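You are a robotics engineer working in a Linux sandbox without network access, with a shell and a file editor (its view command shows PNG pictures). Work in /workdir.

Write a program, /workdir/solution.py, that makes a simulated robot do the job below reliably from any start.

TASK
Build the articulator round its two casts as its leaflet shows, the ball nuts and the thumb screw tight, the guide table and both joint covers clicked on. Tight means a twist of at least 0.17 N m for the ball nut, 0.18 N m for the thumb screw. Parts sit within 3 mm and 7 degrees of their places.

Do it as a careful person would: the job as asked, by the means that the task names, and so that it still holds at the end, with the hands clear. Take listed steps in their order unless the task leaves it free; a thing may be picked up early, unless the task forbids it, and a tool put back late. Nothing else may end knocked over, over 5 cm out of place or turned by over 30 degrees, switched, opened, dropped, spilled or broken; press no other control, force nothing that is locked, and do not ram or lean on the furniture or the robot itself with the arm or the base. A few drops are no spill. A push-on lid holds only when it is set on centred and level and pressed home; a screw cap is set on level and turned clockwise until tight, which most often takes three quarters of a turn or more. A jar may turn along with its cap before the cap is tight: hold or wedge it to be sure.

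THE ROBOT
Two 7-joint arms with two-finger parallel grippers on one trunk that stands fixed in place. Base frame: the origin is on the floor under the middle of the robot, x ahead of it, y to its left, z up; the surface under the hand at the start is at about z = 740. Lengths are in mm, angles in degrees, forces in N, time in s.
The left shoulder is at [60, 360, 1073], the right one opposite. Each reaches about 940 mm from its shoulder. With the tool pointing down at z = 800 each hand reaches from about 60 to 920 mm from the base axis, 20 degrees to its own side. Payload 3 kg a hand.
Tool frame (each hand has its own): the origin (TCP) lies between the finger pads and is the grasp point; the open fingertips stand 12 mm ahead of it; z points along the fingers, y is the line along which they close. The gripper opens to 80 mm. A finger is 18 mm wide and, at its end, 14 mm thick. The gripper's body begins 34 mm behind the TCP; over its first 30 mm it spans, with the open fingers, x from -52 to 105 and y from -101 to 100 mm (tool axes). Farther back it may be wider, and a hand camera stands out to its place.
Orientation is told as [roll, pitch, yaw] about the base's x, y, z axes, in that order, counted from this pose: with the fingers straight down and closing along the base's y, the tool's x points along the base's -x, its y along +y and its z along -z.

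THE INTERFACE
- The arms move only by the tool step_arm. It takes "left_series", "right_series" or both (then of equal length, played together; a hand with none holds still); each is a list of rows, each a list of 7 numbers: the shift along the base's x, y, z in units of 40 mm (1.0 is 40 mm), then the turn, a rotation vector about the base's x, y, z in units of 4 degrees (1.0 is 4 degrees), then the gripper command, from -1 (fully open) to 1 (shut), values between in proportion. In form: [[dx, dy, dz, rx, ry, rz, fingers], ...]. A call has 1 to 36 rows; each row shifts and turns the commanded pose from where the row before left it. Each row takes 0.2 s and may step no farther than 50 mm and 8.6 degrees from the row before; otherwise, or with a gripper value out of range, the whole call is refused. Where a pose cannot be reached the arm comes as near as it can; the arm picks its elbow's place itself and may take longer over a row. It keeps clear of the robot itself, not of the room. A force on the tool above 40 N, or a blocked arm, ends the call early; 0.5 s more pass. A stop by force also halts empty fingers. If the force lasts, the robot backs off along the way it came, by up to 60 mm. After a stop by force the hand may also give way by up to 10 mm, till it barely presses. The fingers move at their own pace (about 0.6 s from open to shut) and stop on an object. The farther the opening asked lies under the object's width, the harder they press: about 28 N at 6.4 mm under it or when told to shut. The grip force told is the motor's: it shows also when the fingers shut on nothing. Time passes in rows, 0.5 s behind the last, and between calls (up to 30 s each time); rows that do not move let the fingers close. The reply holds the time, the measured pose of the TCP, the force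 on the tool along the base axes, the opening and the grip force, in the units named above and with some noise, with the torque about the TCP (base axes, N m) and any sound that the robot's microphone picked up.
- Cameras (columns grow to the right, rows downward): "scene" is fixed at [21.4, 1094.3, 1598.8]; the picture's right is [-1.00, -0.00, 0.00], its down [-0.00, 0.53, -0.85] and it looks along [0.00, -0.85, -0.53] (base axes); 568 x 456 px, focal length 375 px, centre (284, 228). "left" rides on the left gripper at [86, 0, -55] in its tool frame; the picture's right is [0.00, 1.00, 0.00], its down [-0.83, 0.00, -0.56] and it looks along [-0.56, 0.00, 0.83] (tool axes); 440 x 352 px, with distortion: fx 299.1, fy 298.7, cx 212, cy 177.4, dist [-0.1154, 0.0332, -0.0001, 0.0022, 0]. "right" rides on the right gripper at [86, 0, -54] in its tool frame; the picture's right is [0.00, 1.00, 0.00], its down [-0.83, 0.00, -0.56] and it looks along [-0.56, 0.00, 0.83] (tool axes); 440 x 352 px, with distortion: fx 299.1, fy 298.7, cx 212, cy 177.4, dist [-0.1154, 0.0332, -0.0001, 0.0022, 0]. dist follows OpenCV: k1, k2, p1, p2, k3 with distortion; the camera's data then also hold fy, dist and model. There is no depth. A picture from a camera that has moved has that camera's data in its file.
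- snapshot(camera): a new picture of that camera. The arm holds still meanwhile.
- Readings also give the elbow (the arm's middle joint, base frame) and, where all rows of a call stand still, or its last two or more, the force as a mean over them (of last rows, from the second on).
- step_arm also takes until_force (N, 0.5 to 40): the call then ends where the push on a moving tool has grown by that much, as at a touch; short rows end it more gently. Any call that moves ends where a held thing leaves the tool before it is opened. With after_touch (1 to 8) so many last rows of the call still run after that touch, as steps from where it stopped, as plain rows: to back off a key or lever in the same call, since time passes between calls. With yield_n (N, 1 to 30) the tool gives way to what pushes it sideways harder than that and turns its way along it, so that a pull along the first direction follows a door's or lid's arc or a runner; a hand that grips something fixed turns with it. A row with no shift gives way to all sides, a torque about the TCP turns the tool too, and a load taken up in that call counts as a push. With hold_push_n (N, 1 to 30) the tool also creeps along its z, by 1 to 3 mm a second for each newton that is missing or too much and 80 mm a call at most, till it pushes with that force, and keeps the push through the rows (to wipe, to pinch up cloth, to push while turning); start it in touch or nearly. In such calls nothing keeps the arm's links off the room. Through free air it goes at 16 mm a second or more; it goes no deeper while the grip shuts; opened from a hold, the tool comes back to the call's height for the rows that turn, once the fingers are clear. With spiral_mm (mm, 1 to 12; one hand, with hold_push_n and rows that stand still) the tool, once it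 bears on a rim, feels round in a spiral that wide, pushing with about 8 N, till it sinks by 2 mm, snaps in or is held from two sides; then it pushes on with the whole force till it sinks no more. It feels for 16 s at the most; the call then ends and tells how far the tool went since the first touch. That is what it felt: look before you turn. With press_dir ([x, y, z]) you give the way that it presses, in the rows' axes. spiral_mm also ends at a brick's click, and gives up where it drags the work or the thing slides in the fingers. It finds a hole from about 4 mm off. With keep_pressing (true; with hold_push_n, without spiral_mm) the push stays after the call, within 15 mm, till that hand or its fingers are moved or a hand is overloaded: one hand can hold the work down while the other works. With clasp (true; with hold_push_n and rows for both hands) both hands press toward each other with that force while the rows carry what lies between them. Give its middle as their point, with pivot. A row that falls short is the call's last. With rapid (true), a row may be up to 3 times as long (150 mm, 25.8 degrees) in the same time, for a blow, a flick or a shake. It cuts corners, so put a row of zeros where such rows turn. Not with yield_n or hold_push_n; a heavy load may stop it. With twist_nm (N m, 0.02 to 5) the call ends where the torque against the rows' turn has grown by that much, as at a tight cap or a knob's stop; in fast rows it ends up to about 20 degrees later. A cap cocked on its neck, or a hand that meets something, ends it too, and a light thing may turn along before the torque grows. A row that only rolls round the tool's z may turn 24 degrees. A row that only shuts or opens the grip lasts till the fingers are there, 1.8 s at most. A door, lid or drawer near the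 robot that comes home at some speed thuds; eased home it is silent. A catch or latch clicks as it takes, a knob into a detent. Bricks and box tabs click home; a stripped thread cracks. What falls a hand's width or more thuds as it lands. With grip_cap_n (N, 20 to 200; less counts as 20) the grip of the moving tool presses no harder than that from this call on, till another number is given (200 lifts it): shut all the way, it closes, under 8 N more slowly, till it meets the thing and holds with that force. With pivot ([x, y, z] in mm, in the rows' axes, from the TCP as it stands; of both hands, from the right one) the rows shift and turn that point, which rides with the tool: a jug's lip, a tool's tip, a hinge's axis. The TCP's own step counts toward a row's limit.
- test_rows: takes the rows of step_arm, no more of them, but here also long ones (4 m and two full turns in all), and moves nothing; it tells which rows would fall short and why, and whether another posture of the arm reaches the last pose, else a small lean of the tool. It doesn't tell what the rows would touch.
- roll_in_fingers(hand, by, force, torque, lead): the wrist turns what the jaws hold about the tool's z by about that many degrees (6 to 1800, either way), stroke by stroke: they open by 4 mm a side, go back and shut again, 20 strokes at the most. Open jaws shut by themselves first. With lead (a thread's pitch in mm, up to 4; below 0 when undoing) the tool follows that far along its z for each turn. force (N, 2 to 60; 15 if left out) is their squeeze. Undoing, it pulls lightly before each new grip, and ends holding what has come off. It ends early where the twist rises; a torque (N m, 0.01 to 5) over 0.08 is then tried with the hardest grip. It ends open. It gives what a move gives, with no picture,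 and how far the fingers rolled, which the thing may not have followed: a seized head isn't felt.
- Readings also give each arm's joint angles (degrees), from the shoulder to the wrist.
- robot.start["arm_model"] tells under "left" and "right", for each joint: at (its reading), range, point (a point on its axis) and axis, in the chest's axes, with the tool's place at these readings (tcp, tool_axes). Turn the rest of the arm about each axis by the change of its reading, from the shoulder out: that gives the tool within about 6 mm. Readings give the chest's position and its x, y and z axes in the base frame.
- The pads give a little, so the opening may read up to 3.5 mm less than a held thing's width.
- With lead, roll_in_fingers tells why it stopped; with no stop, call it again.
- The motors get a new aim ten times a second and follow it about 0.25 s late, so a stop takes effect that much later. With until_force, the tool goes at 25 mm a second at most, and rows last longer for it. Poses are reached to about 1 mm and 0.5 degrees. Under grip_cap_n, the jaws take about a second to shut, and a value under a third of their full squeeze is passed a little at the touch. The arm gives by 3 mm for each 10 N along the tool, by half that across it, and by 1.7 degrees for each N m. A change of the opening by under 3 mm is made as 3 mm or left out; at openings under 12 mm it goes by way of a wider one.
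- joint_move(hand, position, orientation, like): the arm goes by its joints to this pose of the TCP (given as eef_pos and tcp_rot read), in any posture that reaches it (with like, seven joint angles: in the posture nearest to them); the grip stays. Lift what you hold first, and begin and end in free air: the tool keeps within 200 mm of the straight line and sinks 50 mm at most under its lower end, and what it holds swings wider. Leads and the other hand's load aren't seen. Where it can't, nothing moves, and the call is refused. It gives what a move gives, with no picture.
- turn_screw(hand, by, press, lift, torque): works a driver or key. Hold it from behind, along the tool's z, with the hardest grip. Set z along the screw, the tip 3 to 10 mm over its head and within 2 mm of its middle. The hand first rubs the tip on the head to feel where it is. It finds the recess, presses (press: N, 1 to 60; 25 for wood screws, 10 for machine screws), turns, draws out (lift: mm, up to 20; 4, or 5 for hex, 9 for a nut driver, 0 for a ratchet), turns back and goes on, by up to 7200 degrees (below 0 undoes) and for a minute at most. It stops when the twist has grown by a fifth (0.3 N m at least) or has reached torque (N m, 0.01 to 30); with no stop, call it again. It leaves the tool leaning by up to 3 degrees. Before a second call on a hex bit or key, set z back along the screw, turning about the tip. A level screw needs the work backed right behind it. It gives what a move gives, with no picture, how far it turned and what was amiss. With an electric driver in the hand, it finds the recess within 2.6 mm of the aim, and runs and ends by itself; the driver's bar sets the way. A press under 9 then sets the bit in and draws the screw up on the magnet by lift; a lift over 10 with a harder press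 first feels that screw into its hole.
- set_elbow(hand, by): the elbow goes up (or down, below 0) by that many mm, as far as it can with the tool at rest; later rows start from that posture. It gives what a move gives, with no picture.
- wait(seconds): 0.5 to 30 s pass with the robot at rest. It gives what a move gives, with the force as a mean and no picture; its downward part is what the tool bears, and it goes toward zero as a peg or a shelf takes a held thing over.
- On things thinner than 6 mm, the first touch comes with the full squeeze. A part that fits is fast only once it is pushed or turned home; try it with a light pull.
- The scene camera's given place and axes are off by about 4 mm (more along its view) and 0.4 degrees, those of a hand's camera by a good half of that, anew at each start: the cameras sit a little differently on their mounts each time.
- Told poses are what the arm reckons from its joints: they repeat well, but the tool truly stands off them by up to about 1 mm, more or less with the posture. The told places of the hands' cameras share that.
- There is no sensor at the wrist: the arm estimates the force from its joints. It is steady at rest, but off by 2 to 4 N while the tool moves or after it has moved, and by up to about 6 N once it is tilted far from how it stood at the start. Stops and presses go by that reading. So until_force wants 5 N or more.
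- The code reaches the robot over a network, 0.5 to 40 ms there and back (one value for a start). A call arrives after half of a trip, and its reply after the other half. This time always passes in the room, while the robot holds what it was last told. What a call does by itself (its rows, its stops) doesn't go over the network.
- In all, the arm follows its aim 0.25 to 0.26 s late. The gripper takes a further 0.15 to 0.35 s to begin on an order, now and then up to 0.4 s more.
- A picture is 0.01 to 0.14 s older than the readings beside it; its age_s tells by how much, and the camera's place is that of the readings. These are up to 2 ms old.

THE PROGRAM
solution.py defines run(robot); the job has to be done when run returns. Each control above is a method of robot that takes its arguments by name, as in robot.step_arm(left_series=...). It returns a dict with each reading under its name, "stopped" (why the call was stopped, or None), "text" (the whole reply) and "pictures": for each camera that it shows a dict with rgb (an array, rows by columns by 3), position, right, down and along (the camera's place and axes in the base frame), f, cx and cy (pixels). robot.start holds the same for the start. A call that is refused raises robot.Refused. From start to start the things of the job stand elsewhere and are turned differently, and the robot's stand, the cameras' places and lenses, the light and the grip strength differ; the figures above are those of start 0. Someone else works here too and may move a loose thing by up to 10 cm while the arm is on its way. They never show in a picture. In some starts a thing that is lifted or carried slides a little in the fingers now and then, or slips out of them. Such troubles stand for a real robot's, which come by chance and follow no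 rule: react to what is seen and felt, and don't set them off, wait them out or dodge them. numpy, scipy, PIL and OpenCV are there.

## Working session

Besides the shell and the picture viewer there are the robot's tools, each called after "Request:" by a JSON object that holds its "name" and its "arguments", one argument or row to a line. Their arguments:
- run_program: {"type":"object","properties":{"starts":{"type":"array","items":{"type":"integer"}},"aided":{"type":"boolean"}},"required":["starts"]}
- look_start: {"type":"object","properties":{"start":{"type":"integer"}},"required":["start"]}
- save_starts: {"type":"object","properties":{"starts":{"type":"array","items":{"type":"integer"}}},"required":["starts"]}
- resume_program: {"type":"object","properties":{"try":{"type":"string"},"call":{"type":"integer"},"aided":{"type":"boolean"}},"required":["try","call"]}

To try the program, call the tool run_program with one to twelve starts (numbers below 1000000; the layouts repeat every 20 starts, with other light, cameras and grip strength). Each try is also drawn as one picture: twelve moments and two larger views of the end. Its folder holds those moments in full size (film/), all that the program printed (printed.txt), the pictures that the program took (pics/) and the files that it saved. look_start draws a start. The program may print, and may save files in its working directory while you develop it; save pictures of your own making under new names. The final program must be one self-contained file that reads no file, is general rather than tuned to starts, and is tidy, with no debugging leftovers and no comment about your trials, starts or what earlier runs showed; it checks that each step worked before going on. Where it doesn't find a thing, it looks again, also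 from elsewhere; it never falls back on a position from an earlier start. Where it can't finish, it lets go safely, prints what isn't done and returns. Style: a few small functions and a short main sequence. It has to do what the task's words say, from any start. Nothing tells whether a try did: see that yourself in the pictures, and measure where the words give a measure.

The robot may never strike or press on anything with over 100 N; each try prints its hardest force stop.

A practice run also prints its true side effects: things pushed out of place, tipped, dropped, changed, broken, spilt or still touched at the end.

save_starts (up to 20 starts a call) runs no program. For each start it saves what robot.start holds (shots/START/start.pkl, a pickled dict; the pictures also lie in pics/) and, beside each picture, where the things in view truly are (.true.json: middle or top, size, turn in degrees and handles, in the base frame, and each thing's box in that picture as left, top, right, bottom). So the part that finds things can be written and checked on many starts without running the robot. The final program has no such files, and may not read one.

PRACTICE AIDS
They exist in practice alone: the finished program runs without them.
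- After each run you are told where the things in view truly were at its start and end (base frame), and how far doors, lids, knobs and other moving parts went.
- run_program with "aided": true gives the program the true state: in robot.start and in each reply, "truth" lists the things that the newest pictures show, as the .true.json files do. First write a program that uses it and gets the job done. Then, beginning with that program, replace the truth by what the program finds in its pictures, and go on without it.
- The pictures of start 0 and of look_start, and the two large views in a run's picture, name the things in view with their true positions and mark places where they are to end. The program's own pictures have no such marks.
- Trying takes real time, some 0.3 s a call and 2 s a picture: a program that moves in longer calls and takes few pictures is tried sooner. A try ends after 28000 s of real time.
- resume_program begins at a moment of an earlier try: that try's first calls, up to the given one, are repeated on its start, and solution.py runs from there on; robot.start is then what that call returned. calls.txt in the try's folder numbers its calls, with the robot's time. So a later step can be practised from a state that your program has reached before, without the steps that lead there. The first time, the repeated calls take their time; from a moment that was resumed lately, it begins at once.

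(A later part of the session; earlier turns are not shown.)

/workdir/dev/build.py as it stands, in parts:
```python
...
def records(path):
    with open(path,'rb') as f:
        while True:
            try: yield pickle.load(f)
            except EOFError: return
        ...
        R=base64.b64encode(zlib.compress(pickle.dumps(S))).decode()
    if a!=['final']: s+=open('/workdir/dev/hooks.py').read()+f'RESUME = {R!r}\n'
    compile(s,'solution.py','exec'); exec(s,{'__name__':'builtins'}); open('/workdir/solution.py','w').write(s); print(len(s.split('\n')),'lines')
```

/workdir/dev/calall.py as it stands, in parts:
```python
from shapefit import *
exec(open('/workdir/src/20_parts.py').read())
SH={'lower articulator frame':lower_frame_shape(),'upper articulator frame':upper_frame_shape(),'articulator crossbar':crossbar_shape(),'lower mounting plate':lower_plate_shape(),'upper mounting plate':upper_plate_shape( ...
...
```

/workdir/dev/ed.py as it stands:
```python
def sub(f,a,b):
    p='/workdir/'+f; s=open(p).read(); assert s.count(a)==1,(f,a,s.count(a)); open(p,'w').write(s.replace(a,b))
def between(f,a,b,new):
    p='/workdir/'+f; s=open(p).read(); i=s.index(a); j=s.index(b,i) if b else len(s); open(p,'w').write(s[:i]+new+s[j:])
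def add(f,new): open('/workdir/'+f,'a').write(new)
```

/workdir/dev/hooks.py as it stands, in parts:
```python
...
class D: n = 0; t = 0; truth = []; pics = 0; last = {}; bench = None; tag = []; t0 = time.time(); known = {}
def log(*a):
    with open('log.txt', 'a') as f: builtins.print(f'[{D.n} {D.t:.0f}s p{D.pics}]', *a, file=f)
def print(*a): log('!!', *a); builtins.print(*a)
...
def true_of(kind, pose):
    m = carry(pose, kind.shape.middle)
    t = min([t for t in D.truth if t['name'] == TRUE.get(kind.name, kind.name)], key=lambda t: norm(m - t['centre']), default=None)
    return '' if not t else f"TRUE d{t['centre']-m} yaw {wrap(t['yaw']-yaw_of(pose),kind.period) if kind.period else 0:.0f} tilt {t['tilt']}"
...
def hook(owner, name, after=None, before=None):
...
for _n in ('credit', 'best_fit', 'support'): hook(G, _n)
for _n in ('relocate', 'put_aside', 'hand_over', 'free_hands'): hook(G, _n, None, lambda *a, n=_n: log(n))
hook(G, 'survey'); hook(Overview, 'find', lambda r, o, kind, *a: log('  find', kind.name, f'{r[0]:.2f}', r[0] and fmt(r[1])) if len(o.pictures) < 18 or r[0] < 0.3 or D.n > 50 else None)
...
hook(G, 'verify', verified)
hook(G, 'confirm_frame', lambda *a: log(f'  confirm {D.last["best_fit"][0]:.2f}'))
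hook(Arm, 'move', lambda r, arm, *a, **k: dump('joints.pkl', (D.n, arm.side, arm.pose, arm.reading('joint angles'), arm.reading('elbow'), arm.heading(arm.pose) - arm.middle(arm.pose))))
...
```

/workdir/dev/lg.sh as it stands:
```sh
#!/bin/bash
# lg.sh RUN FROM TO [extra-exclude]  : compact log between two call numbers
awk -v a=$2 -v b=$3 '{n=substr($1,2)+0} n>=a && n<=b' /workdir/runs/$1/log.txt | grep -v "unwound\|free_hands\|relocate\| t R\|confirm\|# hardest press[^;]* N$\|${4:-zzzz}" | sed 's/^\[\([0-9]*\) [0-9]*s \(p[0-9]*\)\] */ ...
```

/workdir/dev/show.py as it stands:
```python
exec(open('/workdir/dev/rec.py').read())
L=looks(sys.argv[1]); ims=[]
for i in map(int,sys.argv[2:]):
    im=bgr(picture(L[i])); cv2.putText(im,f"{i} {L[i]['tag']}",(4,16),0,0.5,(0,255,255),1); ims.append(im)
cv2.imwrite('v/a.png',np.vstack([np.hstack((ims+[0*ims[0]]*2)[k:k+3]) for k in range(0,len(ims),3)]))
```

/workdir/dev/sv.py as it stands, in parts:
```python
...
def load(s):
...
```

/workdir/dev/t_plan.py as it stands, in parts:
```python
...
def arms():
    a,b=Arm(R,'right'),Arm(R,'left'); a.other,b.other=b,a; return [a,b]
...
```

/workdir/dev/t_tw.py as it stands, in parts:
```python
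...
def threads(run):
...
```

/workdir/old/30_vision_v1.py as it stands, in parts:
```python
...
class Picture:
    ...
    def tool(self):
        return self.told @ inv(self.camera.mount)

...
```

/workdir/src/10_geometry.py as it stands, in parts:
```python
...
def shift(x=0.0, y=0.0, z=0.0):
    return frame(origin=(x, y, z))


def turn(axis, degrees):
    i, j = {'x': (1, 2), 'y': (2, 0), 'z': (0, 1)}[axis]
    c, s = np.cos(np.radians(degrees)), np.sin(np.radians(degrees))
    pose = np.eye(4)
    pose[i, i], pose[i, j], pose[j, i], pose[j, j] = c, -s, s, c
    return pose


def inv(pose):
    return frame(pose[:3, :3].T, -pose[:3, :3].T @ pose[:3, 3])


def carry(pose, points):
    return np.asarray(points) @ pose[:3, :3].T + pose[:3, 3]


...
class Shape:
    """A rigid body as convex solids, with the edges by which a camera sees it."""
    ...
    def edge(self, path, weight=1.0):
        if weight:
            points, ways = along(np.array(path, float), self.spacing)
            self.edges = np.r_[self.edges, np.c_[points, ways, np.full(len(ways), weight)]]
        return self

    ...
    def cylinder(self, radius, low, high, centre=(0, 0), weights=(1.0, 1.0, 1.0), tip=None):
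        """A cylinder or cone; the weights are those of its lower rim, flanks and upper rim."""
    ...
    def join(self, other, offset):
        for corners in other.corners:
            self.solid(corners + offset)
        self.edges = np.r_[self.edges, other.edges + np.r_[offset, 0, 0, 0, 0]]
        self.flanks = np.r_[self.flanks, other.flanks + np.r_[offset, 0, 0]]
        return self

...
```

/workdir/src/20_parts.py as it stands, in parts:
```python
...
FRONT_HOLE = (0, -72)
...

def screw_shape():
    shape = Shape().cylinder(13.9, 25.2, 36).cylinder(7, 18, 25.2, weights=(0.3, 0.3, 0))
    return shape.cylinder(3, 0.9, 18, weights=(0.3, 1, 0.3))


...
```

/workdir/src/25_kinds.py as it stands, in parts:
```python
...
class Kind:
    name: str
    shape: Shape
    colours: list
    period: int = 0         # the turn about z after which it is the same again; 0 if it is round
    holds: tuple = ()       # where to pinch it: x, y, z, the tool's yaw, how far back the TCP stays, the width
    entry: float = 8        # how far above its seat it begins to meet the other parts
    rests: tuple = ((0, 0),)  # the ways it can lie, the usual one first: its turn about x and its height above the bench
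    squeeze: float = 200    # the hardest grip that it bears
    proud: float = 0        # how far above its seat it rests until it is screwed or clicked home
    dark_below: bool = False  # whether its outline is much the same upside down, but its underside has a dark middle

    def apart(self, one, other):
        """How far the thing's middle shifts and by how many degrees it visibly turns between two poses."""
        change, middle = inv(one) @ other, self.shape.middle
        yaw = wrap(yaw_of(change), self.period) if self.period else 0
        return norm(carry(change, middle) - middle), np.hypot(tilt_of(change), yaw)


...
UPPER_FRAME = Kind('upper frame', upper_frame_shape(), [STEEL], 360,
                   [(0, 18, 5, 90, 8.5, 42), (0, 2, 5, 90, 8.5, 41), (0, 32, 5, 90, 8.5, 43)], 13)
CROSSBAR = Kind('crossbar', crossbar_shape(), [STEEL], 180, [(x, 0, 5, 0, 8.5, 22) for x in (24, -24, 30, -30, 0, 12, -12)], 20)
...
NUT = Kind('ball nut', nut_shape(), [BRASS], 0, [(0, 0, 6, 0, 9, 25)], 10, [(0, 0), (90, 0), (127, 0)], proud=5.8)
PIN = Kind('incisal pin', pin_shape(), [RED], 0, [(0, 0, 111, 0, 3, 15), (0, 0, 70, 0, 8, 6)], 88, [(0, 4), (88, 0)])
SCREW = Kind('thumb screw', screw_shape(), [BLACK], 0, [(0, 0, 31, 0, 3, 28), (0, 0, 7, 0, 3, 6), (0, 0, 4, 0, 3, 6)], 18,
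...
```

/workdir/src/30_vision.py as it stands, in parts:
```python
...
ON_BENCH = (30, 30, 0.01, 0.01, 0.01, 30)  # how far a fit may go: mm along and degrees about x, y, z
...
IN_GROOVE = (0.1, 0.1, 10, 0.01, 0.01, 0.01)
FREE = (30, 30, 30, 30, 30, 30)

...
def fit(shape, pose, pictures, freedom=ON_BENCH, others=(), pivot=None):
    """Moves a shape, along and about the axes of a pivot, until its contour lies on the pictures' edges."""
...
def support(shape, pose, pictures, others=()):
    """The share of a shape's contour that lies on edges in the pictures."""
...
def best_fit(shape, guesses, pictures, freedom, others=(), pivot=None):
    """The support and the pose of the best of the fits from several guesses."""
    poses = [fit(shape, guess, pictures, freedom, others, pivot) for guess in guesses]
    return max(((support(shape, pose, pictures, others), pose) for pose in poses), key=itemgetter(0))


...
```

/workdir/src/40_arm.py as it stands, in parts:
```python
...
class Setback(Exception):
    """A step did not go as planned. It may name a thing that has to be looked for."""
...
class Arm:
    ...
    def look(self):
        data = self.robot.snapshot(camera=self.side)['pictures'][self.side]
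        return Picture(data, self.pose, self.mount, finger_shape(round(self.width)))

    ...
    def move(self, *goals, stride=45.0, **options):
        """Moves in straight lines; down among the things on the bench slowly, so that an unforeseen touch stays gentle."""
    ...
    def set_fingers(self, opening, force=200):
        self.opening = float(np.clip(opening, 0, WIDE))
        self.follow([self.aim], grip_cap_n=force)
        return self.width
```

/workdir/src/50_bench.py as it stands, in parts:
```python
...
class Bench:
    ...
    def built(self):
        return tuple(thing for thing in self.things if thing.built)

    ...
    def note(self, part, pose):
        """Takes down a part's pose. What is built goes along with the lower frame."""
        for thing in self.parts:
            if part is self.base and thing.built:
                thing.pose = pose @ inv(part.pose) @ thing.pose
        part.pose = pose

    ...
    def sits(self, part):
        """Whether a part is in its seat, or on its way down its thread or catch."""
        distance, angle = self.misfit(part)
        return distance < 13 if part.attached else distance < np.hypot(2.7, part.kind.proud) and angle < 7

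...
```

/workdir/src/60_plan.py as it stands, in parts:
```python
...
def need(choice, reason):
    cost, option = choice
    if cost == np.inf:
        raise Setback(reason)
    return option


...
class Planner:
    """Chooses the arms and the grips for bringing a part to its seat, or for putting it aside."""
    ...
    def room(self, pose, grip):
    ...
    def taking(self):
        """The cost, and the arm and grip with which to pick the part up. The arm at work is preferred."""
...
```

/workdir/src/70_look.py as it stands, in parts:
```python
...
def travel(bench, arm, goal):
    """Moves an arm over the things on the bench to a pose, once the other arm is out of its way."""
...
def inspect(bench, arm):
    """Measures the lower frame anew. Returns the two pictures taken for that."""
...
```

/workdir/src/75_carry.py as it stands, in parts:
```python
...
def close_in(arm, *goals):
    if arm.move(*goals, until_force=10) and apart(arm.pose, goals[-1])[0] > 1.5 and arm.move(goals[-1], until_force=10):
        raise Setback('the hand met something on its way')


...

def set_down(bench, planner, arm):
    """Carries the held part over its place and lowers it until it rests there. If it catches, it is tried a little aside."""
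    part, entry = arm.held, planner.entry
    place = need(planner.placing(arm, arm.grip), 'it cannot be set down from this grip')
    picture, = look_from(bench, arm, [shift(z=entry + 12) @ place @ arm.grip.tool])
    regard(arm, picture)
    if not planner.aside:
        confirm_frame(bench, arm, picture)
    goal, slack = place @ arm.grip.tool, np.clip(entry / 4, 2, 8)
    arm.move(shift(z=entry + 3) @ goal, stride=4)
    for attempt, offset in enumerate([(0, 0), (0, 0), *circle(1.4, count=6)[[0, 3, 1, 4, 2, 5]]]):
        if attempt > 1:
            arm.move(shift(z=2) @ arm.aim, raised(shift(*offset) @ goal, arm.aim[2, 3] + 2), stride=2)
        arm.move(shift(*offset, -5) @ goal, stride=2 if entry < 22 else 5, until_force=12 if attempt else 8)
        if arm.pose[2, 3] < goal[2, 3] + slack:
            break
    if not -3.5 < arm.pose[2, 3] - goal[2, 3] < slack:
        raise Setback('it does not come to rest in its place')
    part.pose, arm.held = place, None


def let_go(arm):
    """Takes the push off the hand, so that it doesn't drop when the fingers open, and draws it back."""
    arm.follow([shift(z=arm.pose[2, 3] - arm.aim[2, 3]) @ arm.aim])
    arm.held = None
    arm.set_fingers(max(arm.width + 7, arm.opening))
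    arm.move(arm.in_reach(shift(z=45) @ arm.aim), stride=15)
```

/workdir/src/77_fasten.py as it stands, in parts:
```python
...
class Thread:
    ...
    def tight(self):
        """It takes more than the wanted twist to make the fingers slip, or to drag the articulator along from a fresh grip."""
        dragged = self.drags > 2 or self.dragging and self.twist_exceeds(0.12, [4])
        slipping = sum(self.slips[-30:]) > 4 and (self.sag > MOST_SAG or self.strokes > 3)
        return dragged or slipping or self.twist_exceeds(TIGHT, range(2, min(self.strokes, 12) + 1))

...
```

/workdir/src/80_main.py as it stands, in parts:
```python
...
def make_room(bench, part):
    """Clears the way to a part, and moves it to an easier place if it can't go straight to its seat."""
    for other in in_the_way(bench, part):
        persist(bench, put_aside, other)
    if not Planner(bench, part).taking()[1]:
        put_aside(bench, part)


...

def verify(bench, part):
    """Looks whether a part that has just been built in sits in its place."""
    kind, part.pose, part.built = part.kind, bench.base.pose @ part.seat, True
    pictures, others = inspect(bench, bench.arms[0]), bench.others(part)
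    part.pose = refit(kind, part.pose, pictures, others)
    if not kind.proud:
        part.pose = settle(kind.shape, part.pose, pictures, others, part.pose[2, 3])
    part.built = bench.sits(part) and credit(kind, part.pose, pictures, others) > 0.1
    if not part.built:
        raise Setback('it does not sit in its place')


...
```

View /workdir/v/a.png

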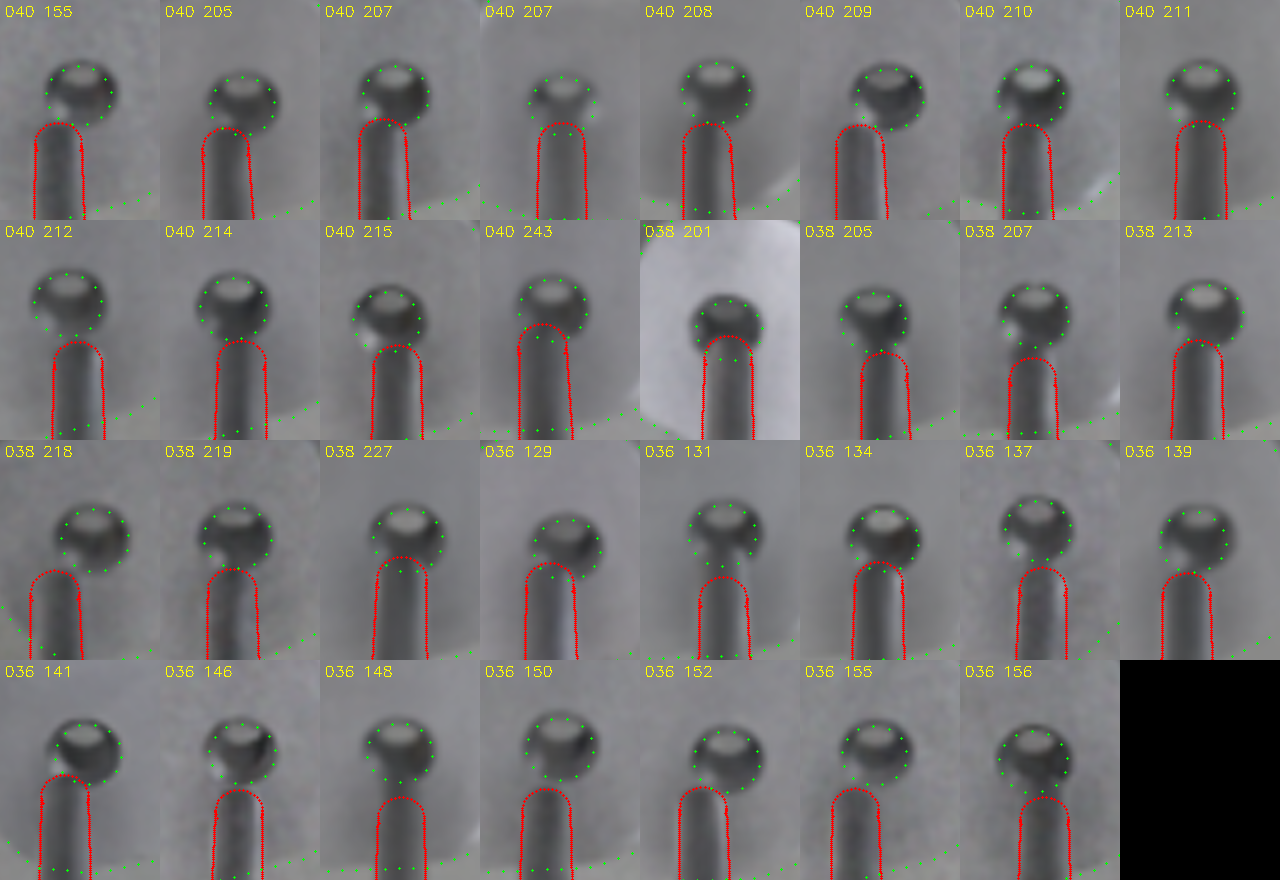

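```bash
cd /workdir && python3 - <<'EOF'
exec(open('/workdir/dev/ed.py').read())
sub('src/20_parts.py','def screw_shape():','''def pin_tip_shape():
    return Shape(0.5).cylinder(2.9, 3, 70, weights=(3, 0.3, 0))


def screw_shape():''')
sub('src/30_vision.py','FREE = (30,','LEANING = (0.01, 0.01, 0.01, 3, 3, 0.01)\nFREE = (30,')
sub('src/25_kinds.py',"    dark_below: bool","    play: float = 2.7       # how far from its seat it may seem to be when it sits there\n    dark_below: bool")
sub('src/25_kinds.py',"88, [(0, 4), (88, 0)])","88, [(0, 4), (88, 0)], play=5)")
sub('src/50_bench.py',"np.hypot(2.7, part.kind.proud)","np.hypot(part.kind.play, part.kind.proud)")
sub('src/75_carry.py','def set_down(bench, planner, arm):','''def tipped(picture, level, others):
    """Whether the upper frame has tipped from a level pose over the red plate's front edge."""
    poses = [level @ shift(y=-28.7) @ turn('x', angle) @ shift(y=28.7) for angle in (0, 2, 3, 4, 5, 6)]
    return np.argmax([support(UPPER_FRAME.shape, pose, [picture], others) for pose in poses]) > 0


def enter_hole(arm, upper_frame, place):
    """Dips the held pin into the upper frame by sight, since a miss tips the frame unfelt. Returns the pin's place."""
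    arm.move(arm.aim @ shift(y=8.5))
    picture, leans = arm.look(), itertools.product((-1.5, 0, 1.5), range(-2, 3))
    guesses = [picture.tool @ turn('x', aside) @ turn('y', ahead) @ inv(arm.grip.tool) for aside, ahead in leans]
    seen = best_fit(pin_tip_shape(), guesses, [picture], LEANING, pivot=picture.tool)[1]
    arm.grip = replace(arm.grip, tool=inv(seen) @ picture.tool)
    level = fit(UPPER_FRAME.shape, upper_frame.pose, [picture], ON_BENCH, [(PIN.shape, seen)])
    to_hole = carry(level, np.r_[FRONT_HOLE, 0]) - place[:3, 3]
    for ahead in (0, -3, 3):
        spot = shift(*(to_hole + ahead * picture.tool[:3, 0])[:2]) @ place
        above = shift(z=PIN.entry + 3) @ spot @ arm.grip.tool
        arm.move(above, shift(z=-8) @ above, stride=3)
        if not tipped(arm.look(), level, [(PIN.shape, arm.pose @ inv(arm.grip.tool))]):
            return spot
        arm.move(above, stride=2)
    raise Setback('it does not find its hole')


def set_down(bench, planner, arm):''')
sub('src/75_carry.py','''    goal, slack = place @ arm.grip.tool, np.clip(entry / 4, 2, 8)
    arm.move(shift(z=entry + 3) @ goal, stride=4)
''','''    if part.kind is PIN and not planner.aside:
        place = enter_hole(arm, bench.built[-1], place)
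    else:
        arm.move(shift(z=entry + 3) @ place @ arm.grip.tool, stride=4)
    goal, slack = place @ arm.grip.tool, np.clip(entry / 4, 2, 8)
''')
sub('dev/hooks.py',"hook(G, 'confirm_frame'","""hook(G, 'tipped', lambda r, p, level, o: log('  tipped', r, [round(support(UPPER_FRAME.shape, level @ shift(y=-28.7) @ turn('x', a) @ shift(y=28.7), [p], o), 2) for a in range(7)], true_of(UPPER_FRAME, level), 'pin', true_of(PIN, o[0][1])))
hook(G, 'enter_hole', lambda r, arm, u, place: log('  entered: tip', inv(arm.grip.tool)[:3, 3], 'hole', (r - place)[:2, 3], 'merit %.2f' % D.last['best_fit'][0]))
hook(G, 'confirm_frame'""")
EOF
cat > /tmp/a.py <<'EOF'
exec(open('/workdir/dev/rec.py').read())
print(open('/workdir/dev/t_steady.py').read()[:900])
EOF
python3 /tmp/a.py; n=$(grep -n "==== ball nut" runs/040_start216/log.txt | tail -2 | head -1| sed 's/.*\[\([0-9]*\) .*/\1/'); dev/lg.sh 040_start216 $n 520 | grep -v "sw -\?0\.[0-9] " | cut -c1-110 | head -70
```

```text
from t_plan import *
import t_plan
for s in map(int,sys.argv[1:]):
    B=world(s); res=[]; t0=time.time()
    for part in B.parts[:11]:
        part.pose=B.base.pose@part.seat
        if part.kind is NUT:
            for a in B.arms:
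                a.aim=tool_pose(part.pose[:3,3]+(0,0,15),0)
                if a.stretch(a.aim)>REACH: res.append('--'); continue
                c,w=steadying(B,a.other)
                if not w: res.append(f'{a.side[0]}:NONE'); continue
                l=a.other.limb(w[1]); d=cKDTree(a.limb(a.aim)).query(l)[0].min()
                res.append(f'{a.side[0]}:c{c:.0f} t{tilt_of(w[1]@DOWN):.0f} az{np.degrees(np.arctan2(-w[1][1,2],-w[1][0,2])):.0f} cam{"U" if w[1][2,0]>0 else "D"} d{d:.0f}')
        part.built=True
    print(s,B.base.pose[:2,3].round(),round(yaw_of(B.base.pose)),f'{time.time()-t0:.0f}s',' | '.join(res),flush=True)

221 p78 frame right 0.67 [615.5 -164.7 740.] yaw -89.0 tilt 0.0 TRUE d[-0.1 -0.2 0.] yaw 0 tilt 0
221 p78 verify c0.68 [1.1 -0.2 -0.] yaw -0.5 tilt 0.0 TRUE d[0.5 -1.3 0.1] yaw -1 tilt 0
221 p78 ==== ball nut real 739
221 p78 pick right lean 0 at [0. -0. 15.] room 10.1 45
223 p79 recheck1 c0.50 [469.2 -225.8 740.] yaw -7.1 tilt 0.0 TRUE d[0.8 -0.2 0.3] yaw 0 tilt 0
225 p80 recheck2 c0.48 [469.3 -225.8 740.] yaw -7.1 tilt 0.0 TRUE d[0.7 -0.2 0.3] yaw 0 tilt 0
227 p81 picked w 23.4 36.1 off [0.2 -0. 0.4] yaw 0.0 tilt 0.0
229 p82 regard 0.56 was 0.50 d [-0. -0. -0.3] [0. -0. 0.] w 23.4 TRUE d[0.3 -0. 1.] yaw 0 tilt 0
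231 p82 down [-0.5 -0.2 -0.3] F [0. -1.3 0.]
318 p101 t 2190 0.08B sw -10.0 z0.1 F8 est -99.3 -99.0 
320 p102 t 2197 0.15B sw -6.8 z-0.0 F6 est -106.1 -106.0 
328 p103 t 2204 0.08B sw -8.9 z0.4 F12 est -115.0 -115.0 
336 p104 t 2211 0.32B sw -1.4 z-0.3 F11 est -116.4 -117.0 
338 p105 t 2218 0.08B sw -6.3 z-0.4 F11 est -122.8 -123.0 
340 p106 t 2225 0.21B sw -6.5 z-0.5 F12 est -129.2 -129.0 TIGHT
347 p108 frame right 0.67 [593.4 -113.1 740.] yaw -129.6 tilt 0.0 TRUE d[0.3 -0.6 0.] yaw -0 tilt 0
347 p108 verify c0.32 [0.3 0.1 -0.] yaw -1.0 tilt 0.0 TRUE d[0.3 -1.1 0.3] yaw 0 tilt 0
347 p108 ==== ball nut real 1204
347 p108 pick right lean 0 at [0. -0. 15.] room 10.1 45
349 p109 recheck1 c0.52 [721.7 45.1 740.] yaw 3.3 tilt 0.0 TRUE d[0.3 -0.1 0.3] yaw 0 tilt 0
351 p110 recheck2 c0.46 [721.7 45.2 740.] yaw 3.3 tilt 0.0 TRUE d[0.3 -0.2 0.3] yaw 0 tilt 0
353 p111 picked w 24.0 36.3 off [0. 0. 0.] yaw 0.0 tilt 0.0
355 p112 regard 0.55 was 0.56 d [-0. -0. -0.] [-0. -0. 0.] w 24.0 TRUE d[-0. -0.9 0.2] yaw 0 tilt 0
358 p112 down [0.3 -0.9 -0.] F [-0.3 -3.5 8.8]
458 p136 frame right 0.68 [593.7 -113.3 740.] yaw -129.8 tilt 0.0 TRUE d[-0. -0.4 -0.] yaw -0 tilt 0
458 p136 verify c0.52 [0. 0. -0.] yaw -3.4 tilt 0.0 TRUE d[0.5 -1. 0.3] yaw 0 tilt 0
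458 p136 ==== upper frame real 1605
458 p136 put_aside
458 p136 !! Upper frame: no hand can get at it.
480 p145 find upper frame 0.60 [553.7 -9.3 740.] yaw -88.7 tilt 0.0
484 p147 frame left 0.64 [593.7 -114.7 740.] yaw -130.1 tilt 0.0 TRUE d[-0. 1. -0.] yaw 0 tilt 0
484 p147 put_aside
484 p147 !! Upper frame: no hand can get at it.
506 p156 find upper frame 0.57 [553.8 -9.5 740.] yaw -88.5 tilt 0.0
510 p158 frame right 0.67 [593.5 -113.6 740.] yaw -129.9 tilt 0.0 TRUE d[0.2 -0.2 -0.] yaw -0 tilt 0
510 p158 put_aside
510 p158 !! Upper frame: no hand can get at it.
```

```bash
cd /workdir && export OMP_NUM_THREADS=1; python3 dev/show.py 040_start216 76 145 146; cat dev/t_tw.py | head -30; python3 dev/t_tw.py $(ls runs | grep -E "^0(38|40)_")
```

```text
"""Torque readings of every thread against the true angle."""
exec(open('/workdir/dev/rec.py').read())
import re
def threads(run):
    L=list(records(f'/workdir/runs/{run}/looks.pkl')); tw={int(m[1])-1:(int(m[2]),float(m[3]),'slip' in m[4],float(m[5]),float(m[6]),float(m[7])) for m in re.finditer(r'p(\d+)\]\s+t (\d+) (-?[\d.]+)(\S*) sw (\S+) z(\S+) F(\S+)',open(f'/workdir/runs/{run}/log.txt').read())}
    for part in (11,12,15):
        M=[l for l in L if l['part']==part and ('advance' in l['tag'] or 'set_down' in l['tag'])]; out=[]; y0=None; lag=0
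        for l in M:
            t=min([t for t in l['truth'] if t['name']==('thumb screw' if part==15 else 'ball nut')],key=lambda t:norm(l['tool'][:3,3]-t['centre']),default=None)
            f=[t for t in l['truth'] if t['name']==(TRUE['red plate'] if part==15 else TRUE['lower frame'])]
            rel=f[0]['yaw']-t['yaw'] if t and f else np.nan
            if 'set_down' in l['tag']: y0=rel; out=[]; continue
            if l['i'] not in tw or y0 is None: continue
            n=tw[l['i']][0]; a=n-lag+wrap(rel-y0-n+lag); lag=n-a if a==a else lag; out.append((a,*tw[l['i']]))
        if out: yield part,np.array(out)   # true, turned, twist, slip, swing, z, F
if __name__=='__main__':
  for run in sys.argv[1:]:
    for part,X in threads(run):
        long=X[X[:,1]<2060]; fine=X[(X[:,1]>=2060)&(X[:,1]<2145)]; end=X[X[:,1]>=2145][:14]
        print(run[9:],part,'long %.2f±%.2f fine %.2f±%.2f |'%(long[:,2].mean(),long[:,2].std(),fine[:,2].mean(),fine[:,2].std()),' '.join(f'{r[0]-2100:.0f}:{100*r[2]:.0f}'+'s'*int(r[3])+('w%.0f'%-r[4])*bool(r[4]<-1.4) for r in end))
201 11 long 0.11±0.07 fine 0.11±0.10 | 53:20 64:29 72:49 72:37 74:15s 74:10s 74:6s 74:-2s 74:0s
201 12 long 0.15±0.09 fine 0.15±0.07 | 65:2 76:43 82:42 82:50s 82:55s
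201 15 long 0.03±0.12 fine 0.02±0.08 | 49:-4 59:4 71:25 77:44 84:33
205 11 long 0.09±0.09 fine 0.05±0.07 | 66:31 70:42 70:37
205 12 long 0.11±0.05 fine 0.05±0.07 | 48:2 60:23 70:36 70:44s 70:26 70:12 70:8s 70:18s 70:16 70:31 74:39 74:40s 74:16 74:8
205 15 long 0.06±0.08 fine 0.04±0.05 | 50:-5 62:-2 74:4 84:19 95:34 95:20 96:32 99:38 100:35 100:34 101:49
207 11 long -0.09±0.06 fine -0.10±0.08 | 63:2 72:32 72:7s 72:17 72:3s 72:0w3 73:26w6
207 12 long -0.13±0.08 fine -0.06±0.04 | 55:-3 66:18 70:20 70:21s 70:13s 69:-4s 70:14 71:24s 71:-13s 71:17 72:29s
207 15 long 0.00±0.06 fine 0.00±0.04 | 46:2 58:1 70:4 81:15 86:28 90:34
213 11 long 0.14±0.05 fine 0.22±0.05 | 36:34 43:27 50:23 61:28 71:65 71:58
213 12 long -0.17±0.06 fine -0.17±0.05 | 55:7 62:8 68:9 72:15 71:22
213 15 long 0.22±0.06 fine 0.24±0.07 | 46:20 58:31 69:48 76:44 81:36 86:44 92:64
218 11 long 0.14±0.06 fine 0.10±0.09 | 40:28 51:22 63:41 69:61
218 12 long 0.03±0.08 fine 0.08±0.07 | 39:-3 51:6 64:0 75:7 87:4 99:10 111:13 123:-2 135:-9 147:4 159:11 171:25 178:17 185:27
218 15 long 0.17±0.08 fine 0.15±0.09 | 48:6 60:25 71:28 83:39 87:43 93:57 99:59
219 11 long -0.12±0.08 fine -0.13±0.08 | 55:-9 66:14 71:33 73:24
219 12 long -0.11±0.11 fine -0.21±0.05 | 41:-5 53:2 64:15 69:19 73:29w2
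219 15 long -0.13±0.06 fine -0.16±0.06 | 46:-14 58:-1 70:4 77:0 83:8 89:10 90:3 93:15 97:25
227 11 long -0.01±0.03 fine 0.02±0.03 | 60:9 71:25 77:42
227 12 long -0.00±0.05 fine -0.03±0.06 | 52:-4 64:26 70:39
227 15 long 0.04±0.05 fine 0.01±0.05 | 43:-9 55:16 67:15 78:38 85:37
155 11 long 0.03±0.07 fine 0.04±0.04 | 32:5 44:5 56:13 69:13 80:15 90:20 93:42 93:29
155 12 long -0.06±0.06 fine -0.07±0.04 | 67:12 72:28 73:25
155 15 long -0.14±0.06 fine -0.11±0.05 | 39:-11 52:-1 63:-20 75:-7 87:-19 98:-9 110:4 117:-8 124:-10 136:-15 149:-1 160:-17 172:1 183:3
205 11 long 0.03±0.07 fine 0.03±0.08 | 41:10 53:15 64:29 69:31 69:40w7
205 12 long 0.04±0.04 fine 0.03±0.03 | 64:29 70:39 70:30 70:32 70:15 70:3 70:-16 80:7 92:10s 92:-2s 92:-4 92:36 93:23 95:32s
205 15 long 0.06±0.10 fine 0.05±0.05 | 49:18 61:10 73:27 79:31 86:30 92:34 98:51
207 11 long -0.13±0.02 fine -0.07±0.09 | 54:-12 61:-4 72:21 75:25
207 12 long -0.11±0.09 fine -0.14±0.08 | 66:23 70:18s 70:13s 70:6s 70:0s 70:8s 70:-8s
208 11 long 0.02±0.07 fine 0.12±0.09 | 45:30 51:25 57:29 63:39 65:73w2
208 12 long -0.11±0.05 fine -0.06±0.04 | 42:-5 54:8 64:13 70:25 74:22w2 75:34w6
208 15 long 0.08±0.13 fine 0.02±0.08 | 53:21 65:13 77:24 87:38 93:40 98:39
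209 11 long -0.04±0.04 fine -0.06±0.06 | 51:-1 62:22 68:35
209 12 long 0.08±0.06 fine -0.05±0.04 | 56:19 67:36 72:57
210 11 long 0.03±0.09 fine 0.11±0.07 | 26:0 33:5 45:12 54:0 54:20s 54:18s 54:3s 55:24s 60:19 66:44
210 12 long 0.07±0.12 fine 0.08±0.06 | 33:-3 45:2 57:9 68:31 69:25w6 69:15w7 69:22w3 69:25s 69:25w6 70:21w6
210 15 long 0.05±0.06 fine 0.01±0.10 | 48:17 60:20 71:41 77:33 79:43
211 11 long 0.03±0.09 fine 0.05±0.07 | 44:20 50:26 57:31 61:39
211 12 long 0.02±0.06 fine 0.05±0.09 | 58:29 61:10 61:0s 61:-6 61:-16s 61:8 61:9s 61:13s 61:20s 61:4 61:-3s 61:23s
211 15 long -0.14±0.08 fine -0.15±0.11 | 47:1 58:-2 70:2 82:18 88:17 91:16 92:2 94:19 98:19 99:15 100:29
212 11 long 0.14±0.06 fine 0.11±0.09 | 33:-4 45:29 57:34 63:52 66:48w3
212 12 long 0.13±0.05 fine 0.11±0.10 | 62:35 67:52 67:30s 67:20 67:15s 67:37s 67:45s 68:36s
212 15 long 0.01±0.06 fine -0.00±0.09 | 45:-9 57:8 69:6 80:33 85:20 85:21 89:34 94:28 95:38
214 11 long 0.03±0.07 fine 0.02±0.10 | 55:15 66:27 71:43
214 12 long 0.07±0.09 fine 0.02±0.07 | 67:40 73:48
214 15 long 0.04±0.05 fine -0.03±0.03 | 48:0 60:12 71:24 78:28 84:32 90:39
215 11 long 0.02±0.09 fine -0.01±0.08 | 35:-1 47:0 58:7 69:34 74:51
215 12 long 0.05±0.06 fine -0.03±0.06 | 52:15 63:27 69:28 74:37 75:51w6
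215 15 long -0.01±0.04 fine -0.05±0.04 | 47:-6 59:10 70:-3 81:15 88:24 95:32 102:38
216 11 long 0.08±0.06 fine 0.01±0.04 | 44:15 56:10 66:18 68:8w10 68:15w7 68:8w9 68:32 68:8w6 69:21w6
216 12 long 0.06±0.07 fine 0.03±0.04 | 55:23 62:11 65:19 65:16 65:1 68:37 73:45
243 11 long -0.05±0.05 fine 0.02±0.11 | 54:-3 59:1 59:-33s 62:30 68:42
243 12 long 0.01±0.13 fine -0.01±0.07 | 37:-9 49:-2 60:11 69:8w2 70:10w6 70:24w7 70:7w7
243 15 long -0.07±0.12 fine -0.08±0.09 | 47:2 59:9 70:12 82:14 94:20 101:31 102:19 104:43
```

View /workdir/v/a.png

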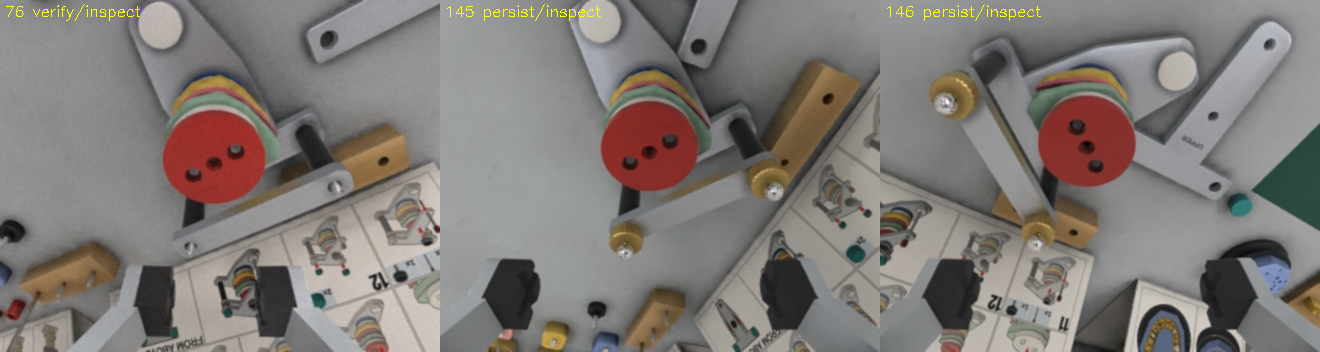

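```bash
cd /workdir; cat > /tmp/a.py <<'EOF'
__name__='x'
exec(open('/workdir/dev/t_tw.py').read())
for run in sorted(glob.glob('/workdir/runs/03[3-8]_*/log.txt')+glob.glob('/workdir/runs/040_*/log.txt')):
    run=run.split('/')[-2]
    try:
      for part,X in threads(run):
        k=np.where(X[:,4]<=-3)[0]
        if len(k)>1: print(run[:3],run[9:],part,'free %.2f'%np.median(X[:14,2]),' '.join(f'{r[0]-2100:.0f}:{100*r[2]:.0f}'+'s'*int(r[3])+('w%.0f'%-r[4])*bool(r[4]<-1.4) for r in X[max(k[0]-1,0):][:11]),'END %.0f'%(X[-1,0]-2100))
    except Exception as e: print(run,e)
EOF
sed -i "s/^__name__='x'/__name__='builtins'/" /tmp/a.py; OMP_NUM_THREADS=1 python3 /tmp/a.py
```

```text
034 123 11 free 0.11 72:41 73:36w4 74:33w7 END 74
034 125 12 free -0.05 73:33 74:29w6 74:6w7 END 74
034 127 12 free -0.01 80:12w2 84:13w3 91:10 97:13w2 100:4w4 END 100
035 141 15 free -0.28 149:9w2 150:12w9 150:11 150:13 151:3w4 151:6w3 151:27 151:29w6 152:15 151:14w2 151:2 END 155
036 131 12 free -0.06 71:34 72:21w6 74:1w5 END 74
036 134 12 free 0.08 76:37 76:14w6 76:20w7 77:21 77:-2 77:33s 79:77 END 79
036 152 11 free -0.03 81:-14s 83:8w6 83:11w7 83:-21s 85:20s END 85
038 207 11 free -0.11 72:3s 72:0w3 73:26w6 END 73
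040 210 12 free 0.10 68:31 69:25w6 69:15w7 69:22w3 69:25s 69:25w6 70:21w6 END 70
040 216 11 free 0.04 66:18 68:8w10 68:15w7 68:8w9 68:32 68:8w6 69:21w6 END 69
040 243 12 free 0.02 69:8w2 70:10w6 70:24w7 70:7w7 END 70
```

```bash
cd /workdir && python3 - <<'EOF'
exec(open('/workdir/dev/ed.py').read())
sub('src/77_fasten.py','self.drags > 2 or','self.drags > 1 or')
add('src/77_fasten.py','''

def slide_back(bench, home):
    """Slides the articulator by its crossbar back to where it stood before it was dragged round."""
    crossbar = next(part for part in bench.parts if part.kind is CROSSBAR)
    planner = Planner(bench, crossbar)
    arm, grip = need(planner.taking(), 'no hand can slide the articulator back')
    arm.opening = planner.room(crossbar.pose, grip)[1]
    travel(bench, arm, shift(z=40) @ crossbar.pose @ grip.tool)
    close_in(arm, crossbar.pose @ grip.tool)
    arm.set_fingers(0)
    arm.move(home @ inv(bench.base.pose) @ arm.aim, stride=4, until_force=15)
    bench.note(bench.base, arm.pose @ inv(crossbar.pose @ grip.tool) @ bench.base.pose)
    let_go(arm)
    inspect(bench, arm)
''')
sub('src/80_main.py','''        inspect(bench, bench.arms[0])
    if not bench.sits(part):
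        make_room(bench, part)''','''        inspect(bench, bench.arms[0])
    home = bench.base.pose
    if not bench.sits(part):
        make_room(bench, part)''')
sub('src/80_main.py','''    verify(bench, part)


def free_hands''','''    verify(bench, part)
    if part.kind is NUT and apart(home, bench.base.pose)[1] > 10:
        slide_back(bench, home)


def free_hands''')
sub('src/77_fasten.py',"    bench.note(bench.base, arm.pose @ inv(crossbar.pose @ grip.tool) @ bench.base.pose)\n","    bench.note(bench.base, home)\n")
sub('dev/hooks.py',"'hand_over', 'free_hands')","'hand_over', 'free_hands', 'slide_back')")
EOF
cat > /tmp/a.py <<'EOF'
exec(open('/workdir/dev/rec.py').read())
st=pickle.load(open('/workdir/shots/0/start.pkl','rb'))
class R: start=st
def restore(S):
    l,r=Arm(R,'left'),Arm(R,'right'); l.other,r.other=r,l; by={'left':l,'right':r}
    b=Bench([by[a['side']] for a in S['arms']]); b.scenery,b.back=S['scenery'].astype(float),S['back']
    for t,p,k in zip(b.things,S['poses'],S['built']): t.pose,t.built=p,k
    for a,s in zip(b.arms,S['arms']): a.aim=s['aim']
    return b
EOF
cp /tmp/a.py dev/chk.py; cat > /tmp/b.py <<'EOF'
exec(open('/workdir/dev/chk.py').read())
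for f in sorted(glob.glob('/workdir/runs/040_*/checks.pkl')+glob.glob('/workdir/runs/038_*/checks.pkl')):
    out=[]
    for S in records(f):
        if sum(S['built']) in (11,12):
            b=restore(S); bar=b.things[10]; pl=Planner(b,bar); c,o=pl.taking()
            out.append(f'{c:.1f} {o[0].side} lean {o[1].lean} x {o[1].tool[0,3]:.0f} room {pl.room(bar.pose,o[1])[0]:.1f}' if o else 'NONE')
    print(f.split('/')[-2],*out,sep=' | ')
EOF
OMP_NUM_THREADS=1 python3 /tmp/b.py; grep -B8 -A3 "refused" runs/040_start215/log.txt | cut -c1-150; grep -A45 "==== joint cover" runs/040_start155/log.txt | grep -v "relocate\|free_hands\|confirm\|recheck1\|unwound" | cut -c1-140 | head -60
```

```text
038_start201 | 15.1 left lean 0 x 30 room 2.3 | 15.1 left lean 0 x 30 room 2.3
038_start205 | 27.6 right lean -20 x 33 room 2.5 | 27.5 right lean -20 x 33 room 2.5
038_start207 | 22.1 right lean 0 x -30 room 1.5 | 22.1 right lean 0 x -30 room 1.5 | 22.1 right lean 0 x -30 room 1.5
038_start213 | 19.3 left lean 0 x -30 room 1.8 | 20.0 right lean 0 x -30 room 1.8
038_start218 | 18.9 left lean 0 x 30 room 2.2 | 18.7 right lean 0 x 30 room 2.2
038_start219 | 25.8 right lean 20 x -33 room 2.6 | 25.9 right lean 20 x -33 room 2.6
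038_start227 | 25.3 right lean 20 x -33 room 2.7 | 25.3 right lean 20 x -33 room 2.7 | 25.3 right lean 20 x -33 room 2.7
038_start243
040_start155 | 22.4 right lean 0 x -30 room 1.6 | 21.5 right lean 0 x -30 room 1.6
040_start205 | 27.5 left lean -20 x -33 room 2.8 | 27.6 left lean -20 x -33 room 2.7
040_start207 | 19.1 right lean 0 x 30 room 1.9 | 19.1 right lean 0 x 30 room 1.9 | 19.1 right lean 0 x 30 room 1.9
040_start208 | 12.7 left lean 0 x -30 room 2.7 | 13.0 right lean 0 x -30 room 2.7
040_start209 | 25.2 left lean -20 x -33 room 2.8 | 24.6 right lean 20 x -33 room 2.8
040_start210 | 21.0 left lean 0 x -30 room 1.8 | 21.9 left lean 0 x -30 room 1.8 | 21.9 left lean 0 x -30 room 1.8
040_start211 | 25.7 right lean -20 x 33 room 2.5 | 25.6 right lean -20 x 33 room 2.5
040_start212 | 26.3 right lean 20 x -33 room 2.5 | 26.4 right lean 20 x -33 room 2.5
040_start214 | 25.8 right lean -20 x 33 room 2.5 | 25.9 right lean -20 x 33 room 2.5 | 25.9 right lean -20 x 33 room 2.5
040_start215 | 25.3 left lean -20 x -33 room 2.7 | 24.3 right lean 0 x 30 room 1.6
040_start216 | 26.5 right lean -20 x 33 room 2.6 | 26.5 right lean -20 x 33 room 2.6
040_start243 | 21.0 left lean 0 x 30 room 2.0 | 21.1 right lean 0 x 30 room 2.0
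[633 1014s p185]   frame left 0.58 [ 660.8 -111.4  740. ] yaw -98.6 tilt 0.0 TRUE d[ 0.5  1.2 -0. ] yaw -0 tilt 0
[633 1014s p185]   pick left lean -15 at [-1.7  1.  15.2] room 10.0 44
[635 1020s p186]   recheck1 c0.38 [790.9  79.6 740. ] yaw 2.4 tilt 0.0 TRUE d[ -61.9 -144.6  115.6] yaw 0 tilt 0
[637 1024s p187]   recheck2 c0.24 [791.2  79.6 740. ] yaw 2.4 tilt 0.0 TRUE d[ -62.2 -144.6  115.5] yaw 0 tilt 0
[639 1026s p188]   picked w 24.1 45.3 off [ 0.4 -0.   0.6] yaw 0.0 tilt 0.0
[641 1030s p189]   regard 0.55 was 0.43 d [-0.1 -0.  -0.4] [-0. -0.  0.]  w 24.1 TRUE d[ 17.4 110.  -15.4] yaw 0 tilt 0
[641 1030s p189]   confirm 0.54
[643 1034s p189]   down [ 0.4 -0.2 -0.4] F [-1.6 -0.5  2.1]
[647 1039s p189] !! Joint cover: a move was refused (row 5 steps farther than a row can; nothing moved).
[647 1039s p189] free_hands
[650 1043s p189] relocate
[663 1067s p195]   find joint cover 0.46 [ 711.8 -174.6  855. ] yaw 1.4 tilt 0.0
[661 1170s p198] ==== joint cover real 2963
[661 1170s p198]   pick right lean 0 at [ 0.   0.  14.5] room 10.0 44
[665 1182s p200]   recheck2 c0.31 [485.4  -0.4 740. ] yaw 3.5 tilt 0.0 TRUE d[-0.4 -0.6  0.6] yaw 0 tilt 0
[667 1184s p201]   picked w 24.3 29.9 off [ 0.2 -0.  -0.6] yaw 0.0 tilt 0.0
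[669 1188s p202]   regard 0.56 was 0.53 d [-0.   0.  -0.2] [ 0.  0. -0.]  w 24.3 TRUE d[-0.7 -1.1  0.3] yaw 0 tilt 0
[671 1191s p202]   down [ 0.4  0.6 -0.9] F [1.3 0.6 7.1]
[682 1205s p202]    # heard: snap
[682 1205s p202]   pressed 1 F [-2.8 -1.3 13.8] tip z -0.2
[689 1214s p204]   frame right 0.55 [ 650.7 -117.   740. ] yaw -93.8 tilt 0.1 TRUE d[-1.4 -0.6 -0. ] yaw 1 tilt 0
[689 1214s p204]   verify c0.44 [ 0.3 -0.7 -0. ] yaw 6.8 tilt 0.0 TRUE d[-1.3 -0.   0.6] yaw 0 tilt 0
[689 1214s p204] ==== joint cover real 3074
[694 1230s p206]   find articulator 0.29 [ 647.5 -115.6  740. ] yaw -93.8 tilt 0.0
[694 1230s p206]   frame left 0.39 [ 647.4 -118.1  740. ] yaw -94.2 tilt 0.1 TRUE d[ 2.   0.5 -0. ] yaw 1 tilt 0
[694 1230s p206]   pick left lean -15 at [-1.7  1.  15.2] room 10.0 44
[698 1270s p208]   recheck2 c0.28 [788.9  80.1 740. ] yaw 9.6 tilt 0.0 TRUE d[ -75.9 -146.1  115.6] yaw 0 tilt 0
[700 1272s p209]   picked w 24.0 30.4 off [ 0.4 -0.  -0.4] yaw 0.0 tilt 0.0
[702 1276s p210]   regard 0.42 was 0.41 d [-0.1  0.  -0.4] [-0.  0.  0.]  w 24.0 TRUE d[  9.6 112.1 -15.5] yaw 0 tilt 0
[704 1280s p210]   down [ 0.7 -0.6 -2.1] F [-1.2  1.6  5.4]
[708 1285s p210] !! Joint cover: a move was refused (row 5 steps farther than a row can; nothing moved).
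[725 1316s p216]   find joint cover 0.45 [ 704.8 -178.2  855. ] yaw 1.0 tilt 0.0
[729 1333s p218]   frame right 0.55 [ 649.9 -116.8  740. ] yaw -93.9 tilt 0.1 TRUE d[-0.6 -0.8 -0. ] yaw 1 tilt 0
[729 1333s p218]   pick right lean 0 at [-0.   0.  14.5] room 10.0 44
[733 1342s p220]   recheck2 c0.31 [ 705.1 -178.1  855. ] yaw 1.0 tilt 0.0 TRUE d[  7.9 112.1   0.6] yaw 0 tilt 0
[735 1344s p221]   picked w 24.1 29.7 off [ 0.4  0.  -0.6] yaw 0.0 tilt 0.0
[756 1366s p221] !! Joint cover: it has not clicked.
[771 1388s p227]   find joint cover 0.43 [ 708.2 -178.1  855. ] yaw -0.3 tilt 0.0
[775 1405s p229]   frame right 0.54 [ 650.9 -117.   740. ] yaw -93.6 tilt 0.1 TRUE d[-1.6 -0.5 -0. ] yaw 1 tilt 0
[775 1405s p229]   pick right lean 0 at [ 0.   0.  14.5] room 10.0 44
[779 1416s p231]   recheck2 c0.31 [ 708.6 -177.8  855. ] yaw -0.3 tilt 0.0 TRUE d[  4.4 111.8   0.6] yaw 0 tilt 0
[781 1418s p232]   picked w 24.1 30.0 off [-0.2 -0.   0.8] yaw 0.0 tilt 0.0
[802 1440s p232] !! Joint cover: it has not clicked.
[817 1463s p238]   find joint cover 0.48 [ 708.3 -178.   855. ] yaw -2.2 tilt 0.0
[821 1481s p240]   frame right 0.52 [ 650.8 -116.7  740. ] yaw -93.3 tilt 0.1 TRUE d[-0.5 -0.8 -0. ] yaw 0 tilt 0
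[821 1481s p240]   pick right lean 0 at [-0.   0.  14.5] room 10.0 44
[825 1489s p242]   recheck2 c0.30 [ 708.2 -177.7  855. ] yaw -2.2 tilt 0.0 TRUE d[-0.2 -0.3  0.6] yaw 0 tilt 0
[827 1492s p243]   picked w 24.1 29.7 off [-0.4  0.  -0. ] yaw 0.0 tilt 0.0
[829 1493s p244]   regard 0.53 was 0.48 d [-0.  -0.   0.4] [-0.  0. -0.]  w 24.1 TRUE d[ 0.3 -0.1  0.1] yaw 0 tilt 0
[831 1497s p244]   down [ 0.7 -0.   0.1] F [ 1.7 -0.7 -0.4]
[842 1511s p244]    # heard: snap
[842 1511s p244]   pressed 1 F [-3.1  0.3 13. ] tip z -0.3
[849 1521s p246]   frame right 0.53 [ 651.2 -116.8  740. ] yaw -93.4 tilt 0.1 TRUE d[-0.9 -0.7 -0. ] yaw 0 tilt 0
[849 1521s p246]   verify c0.50 [-0.2 -0.3  0. ] yaw -4.4 tilt 0.0 TRUE d[  5.2 110.1   0.5] yaw 0 tilt 0
[850 1525s p246] !! The articulator is built.
```

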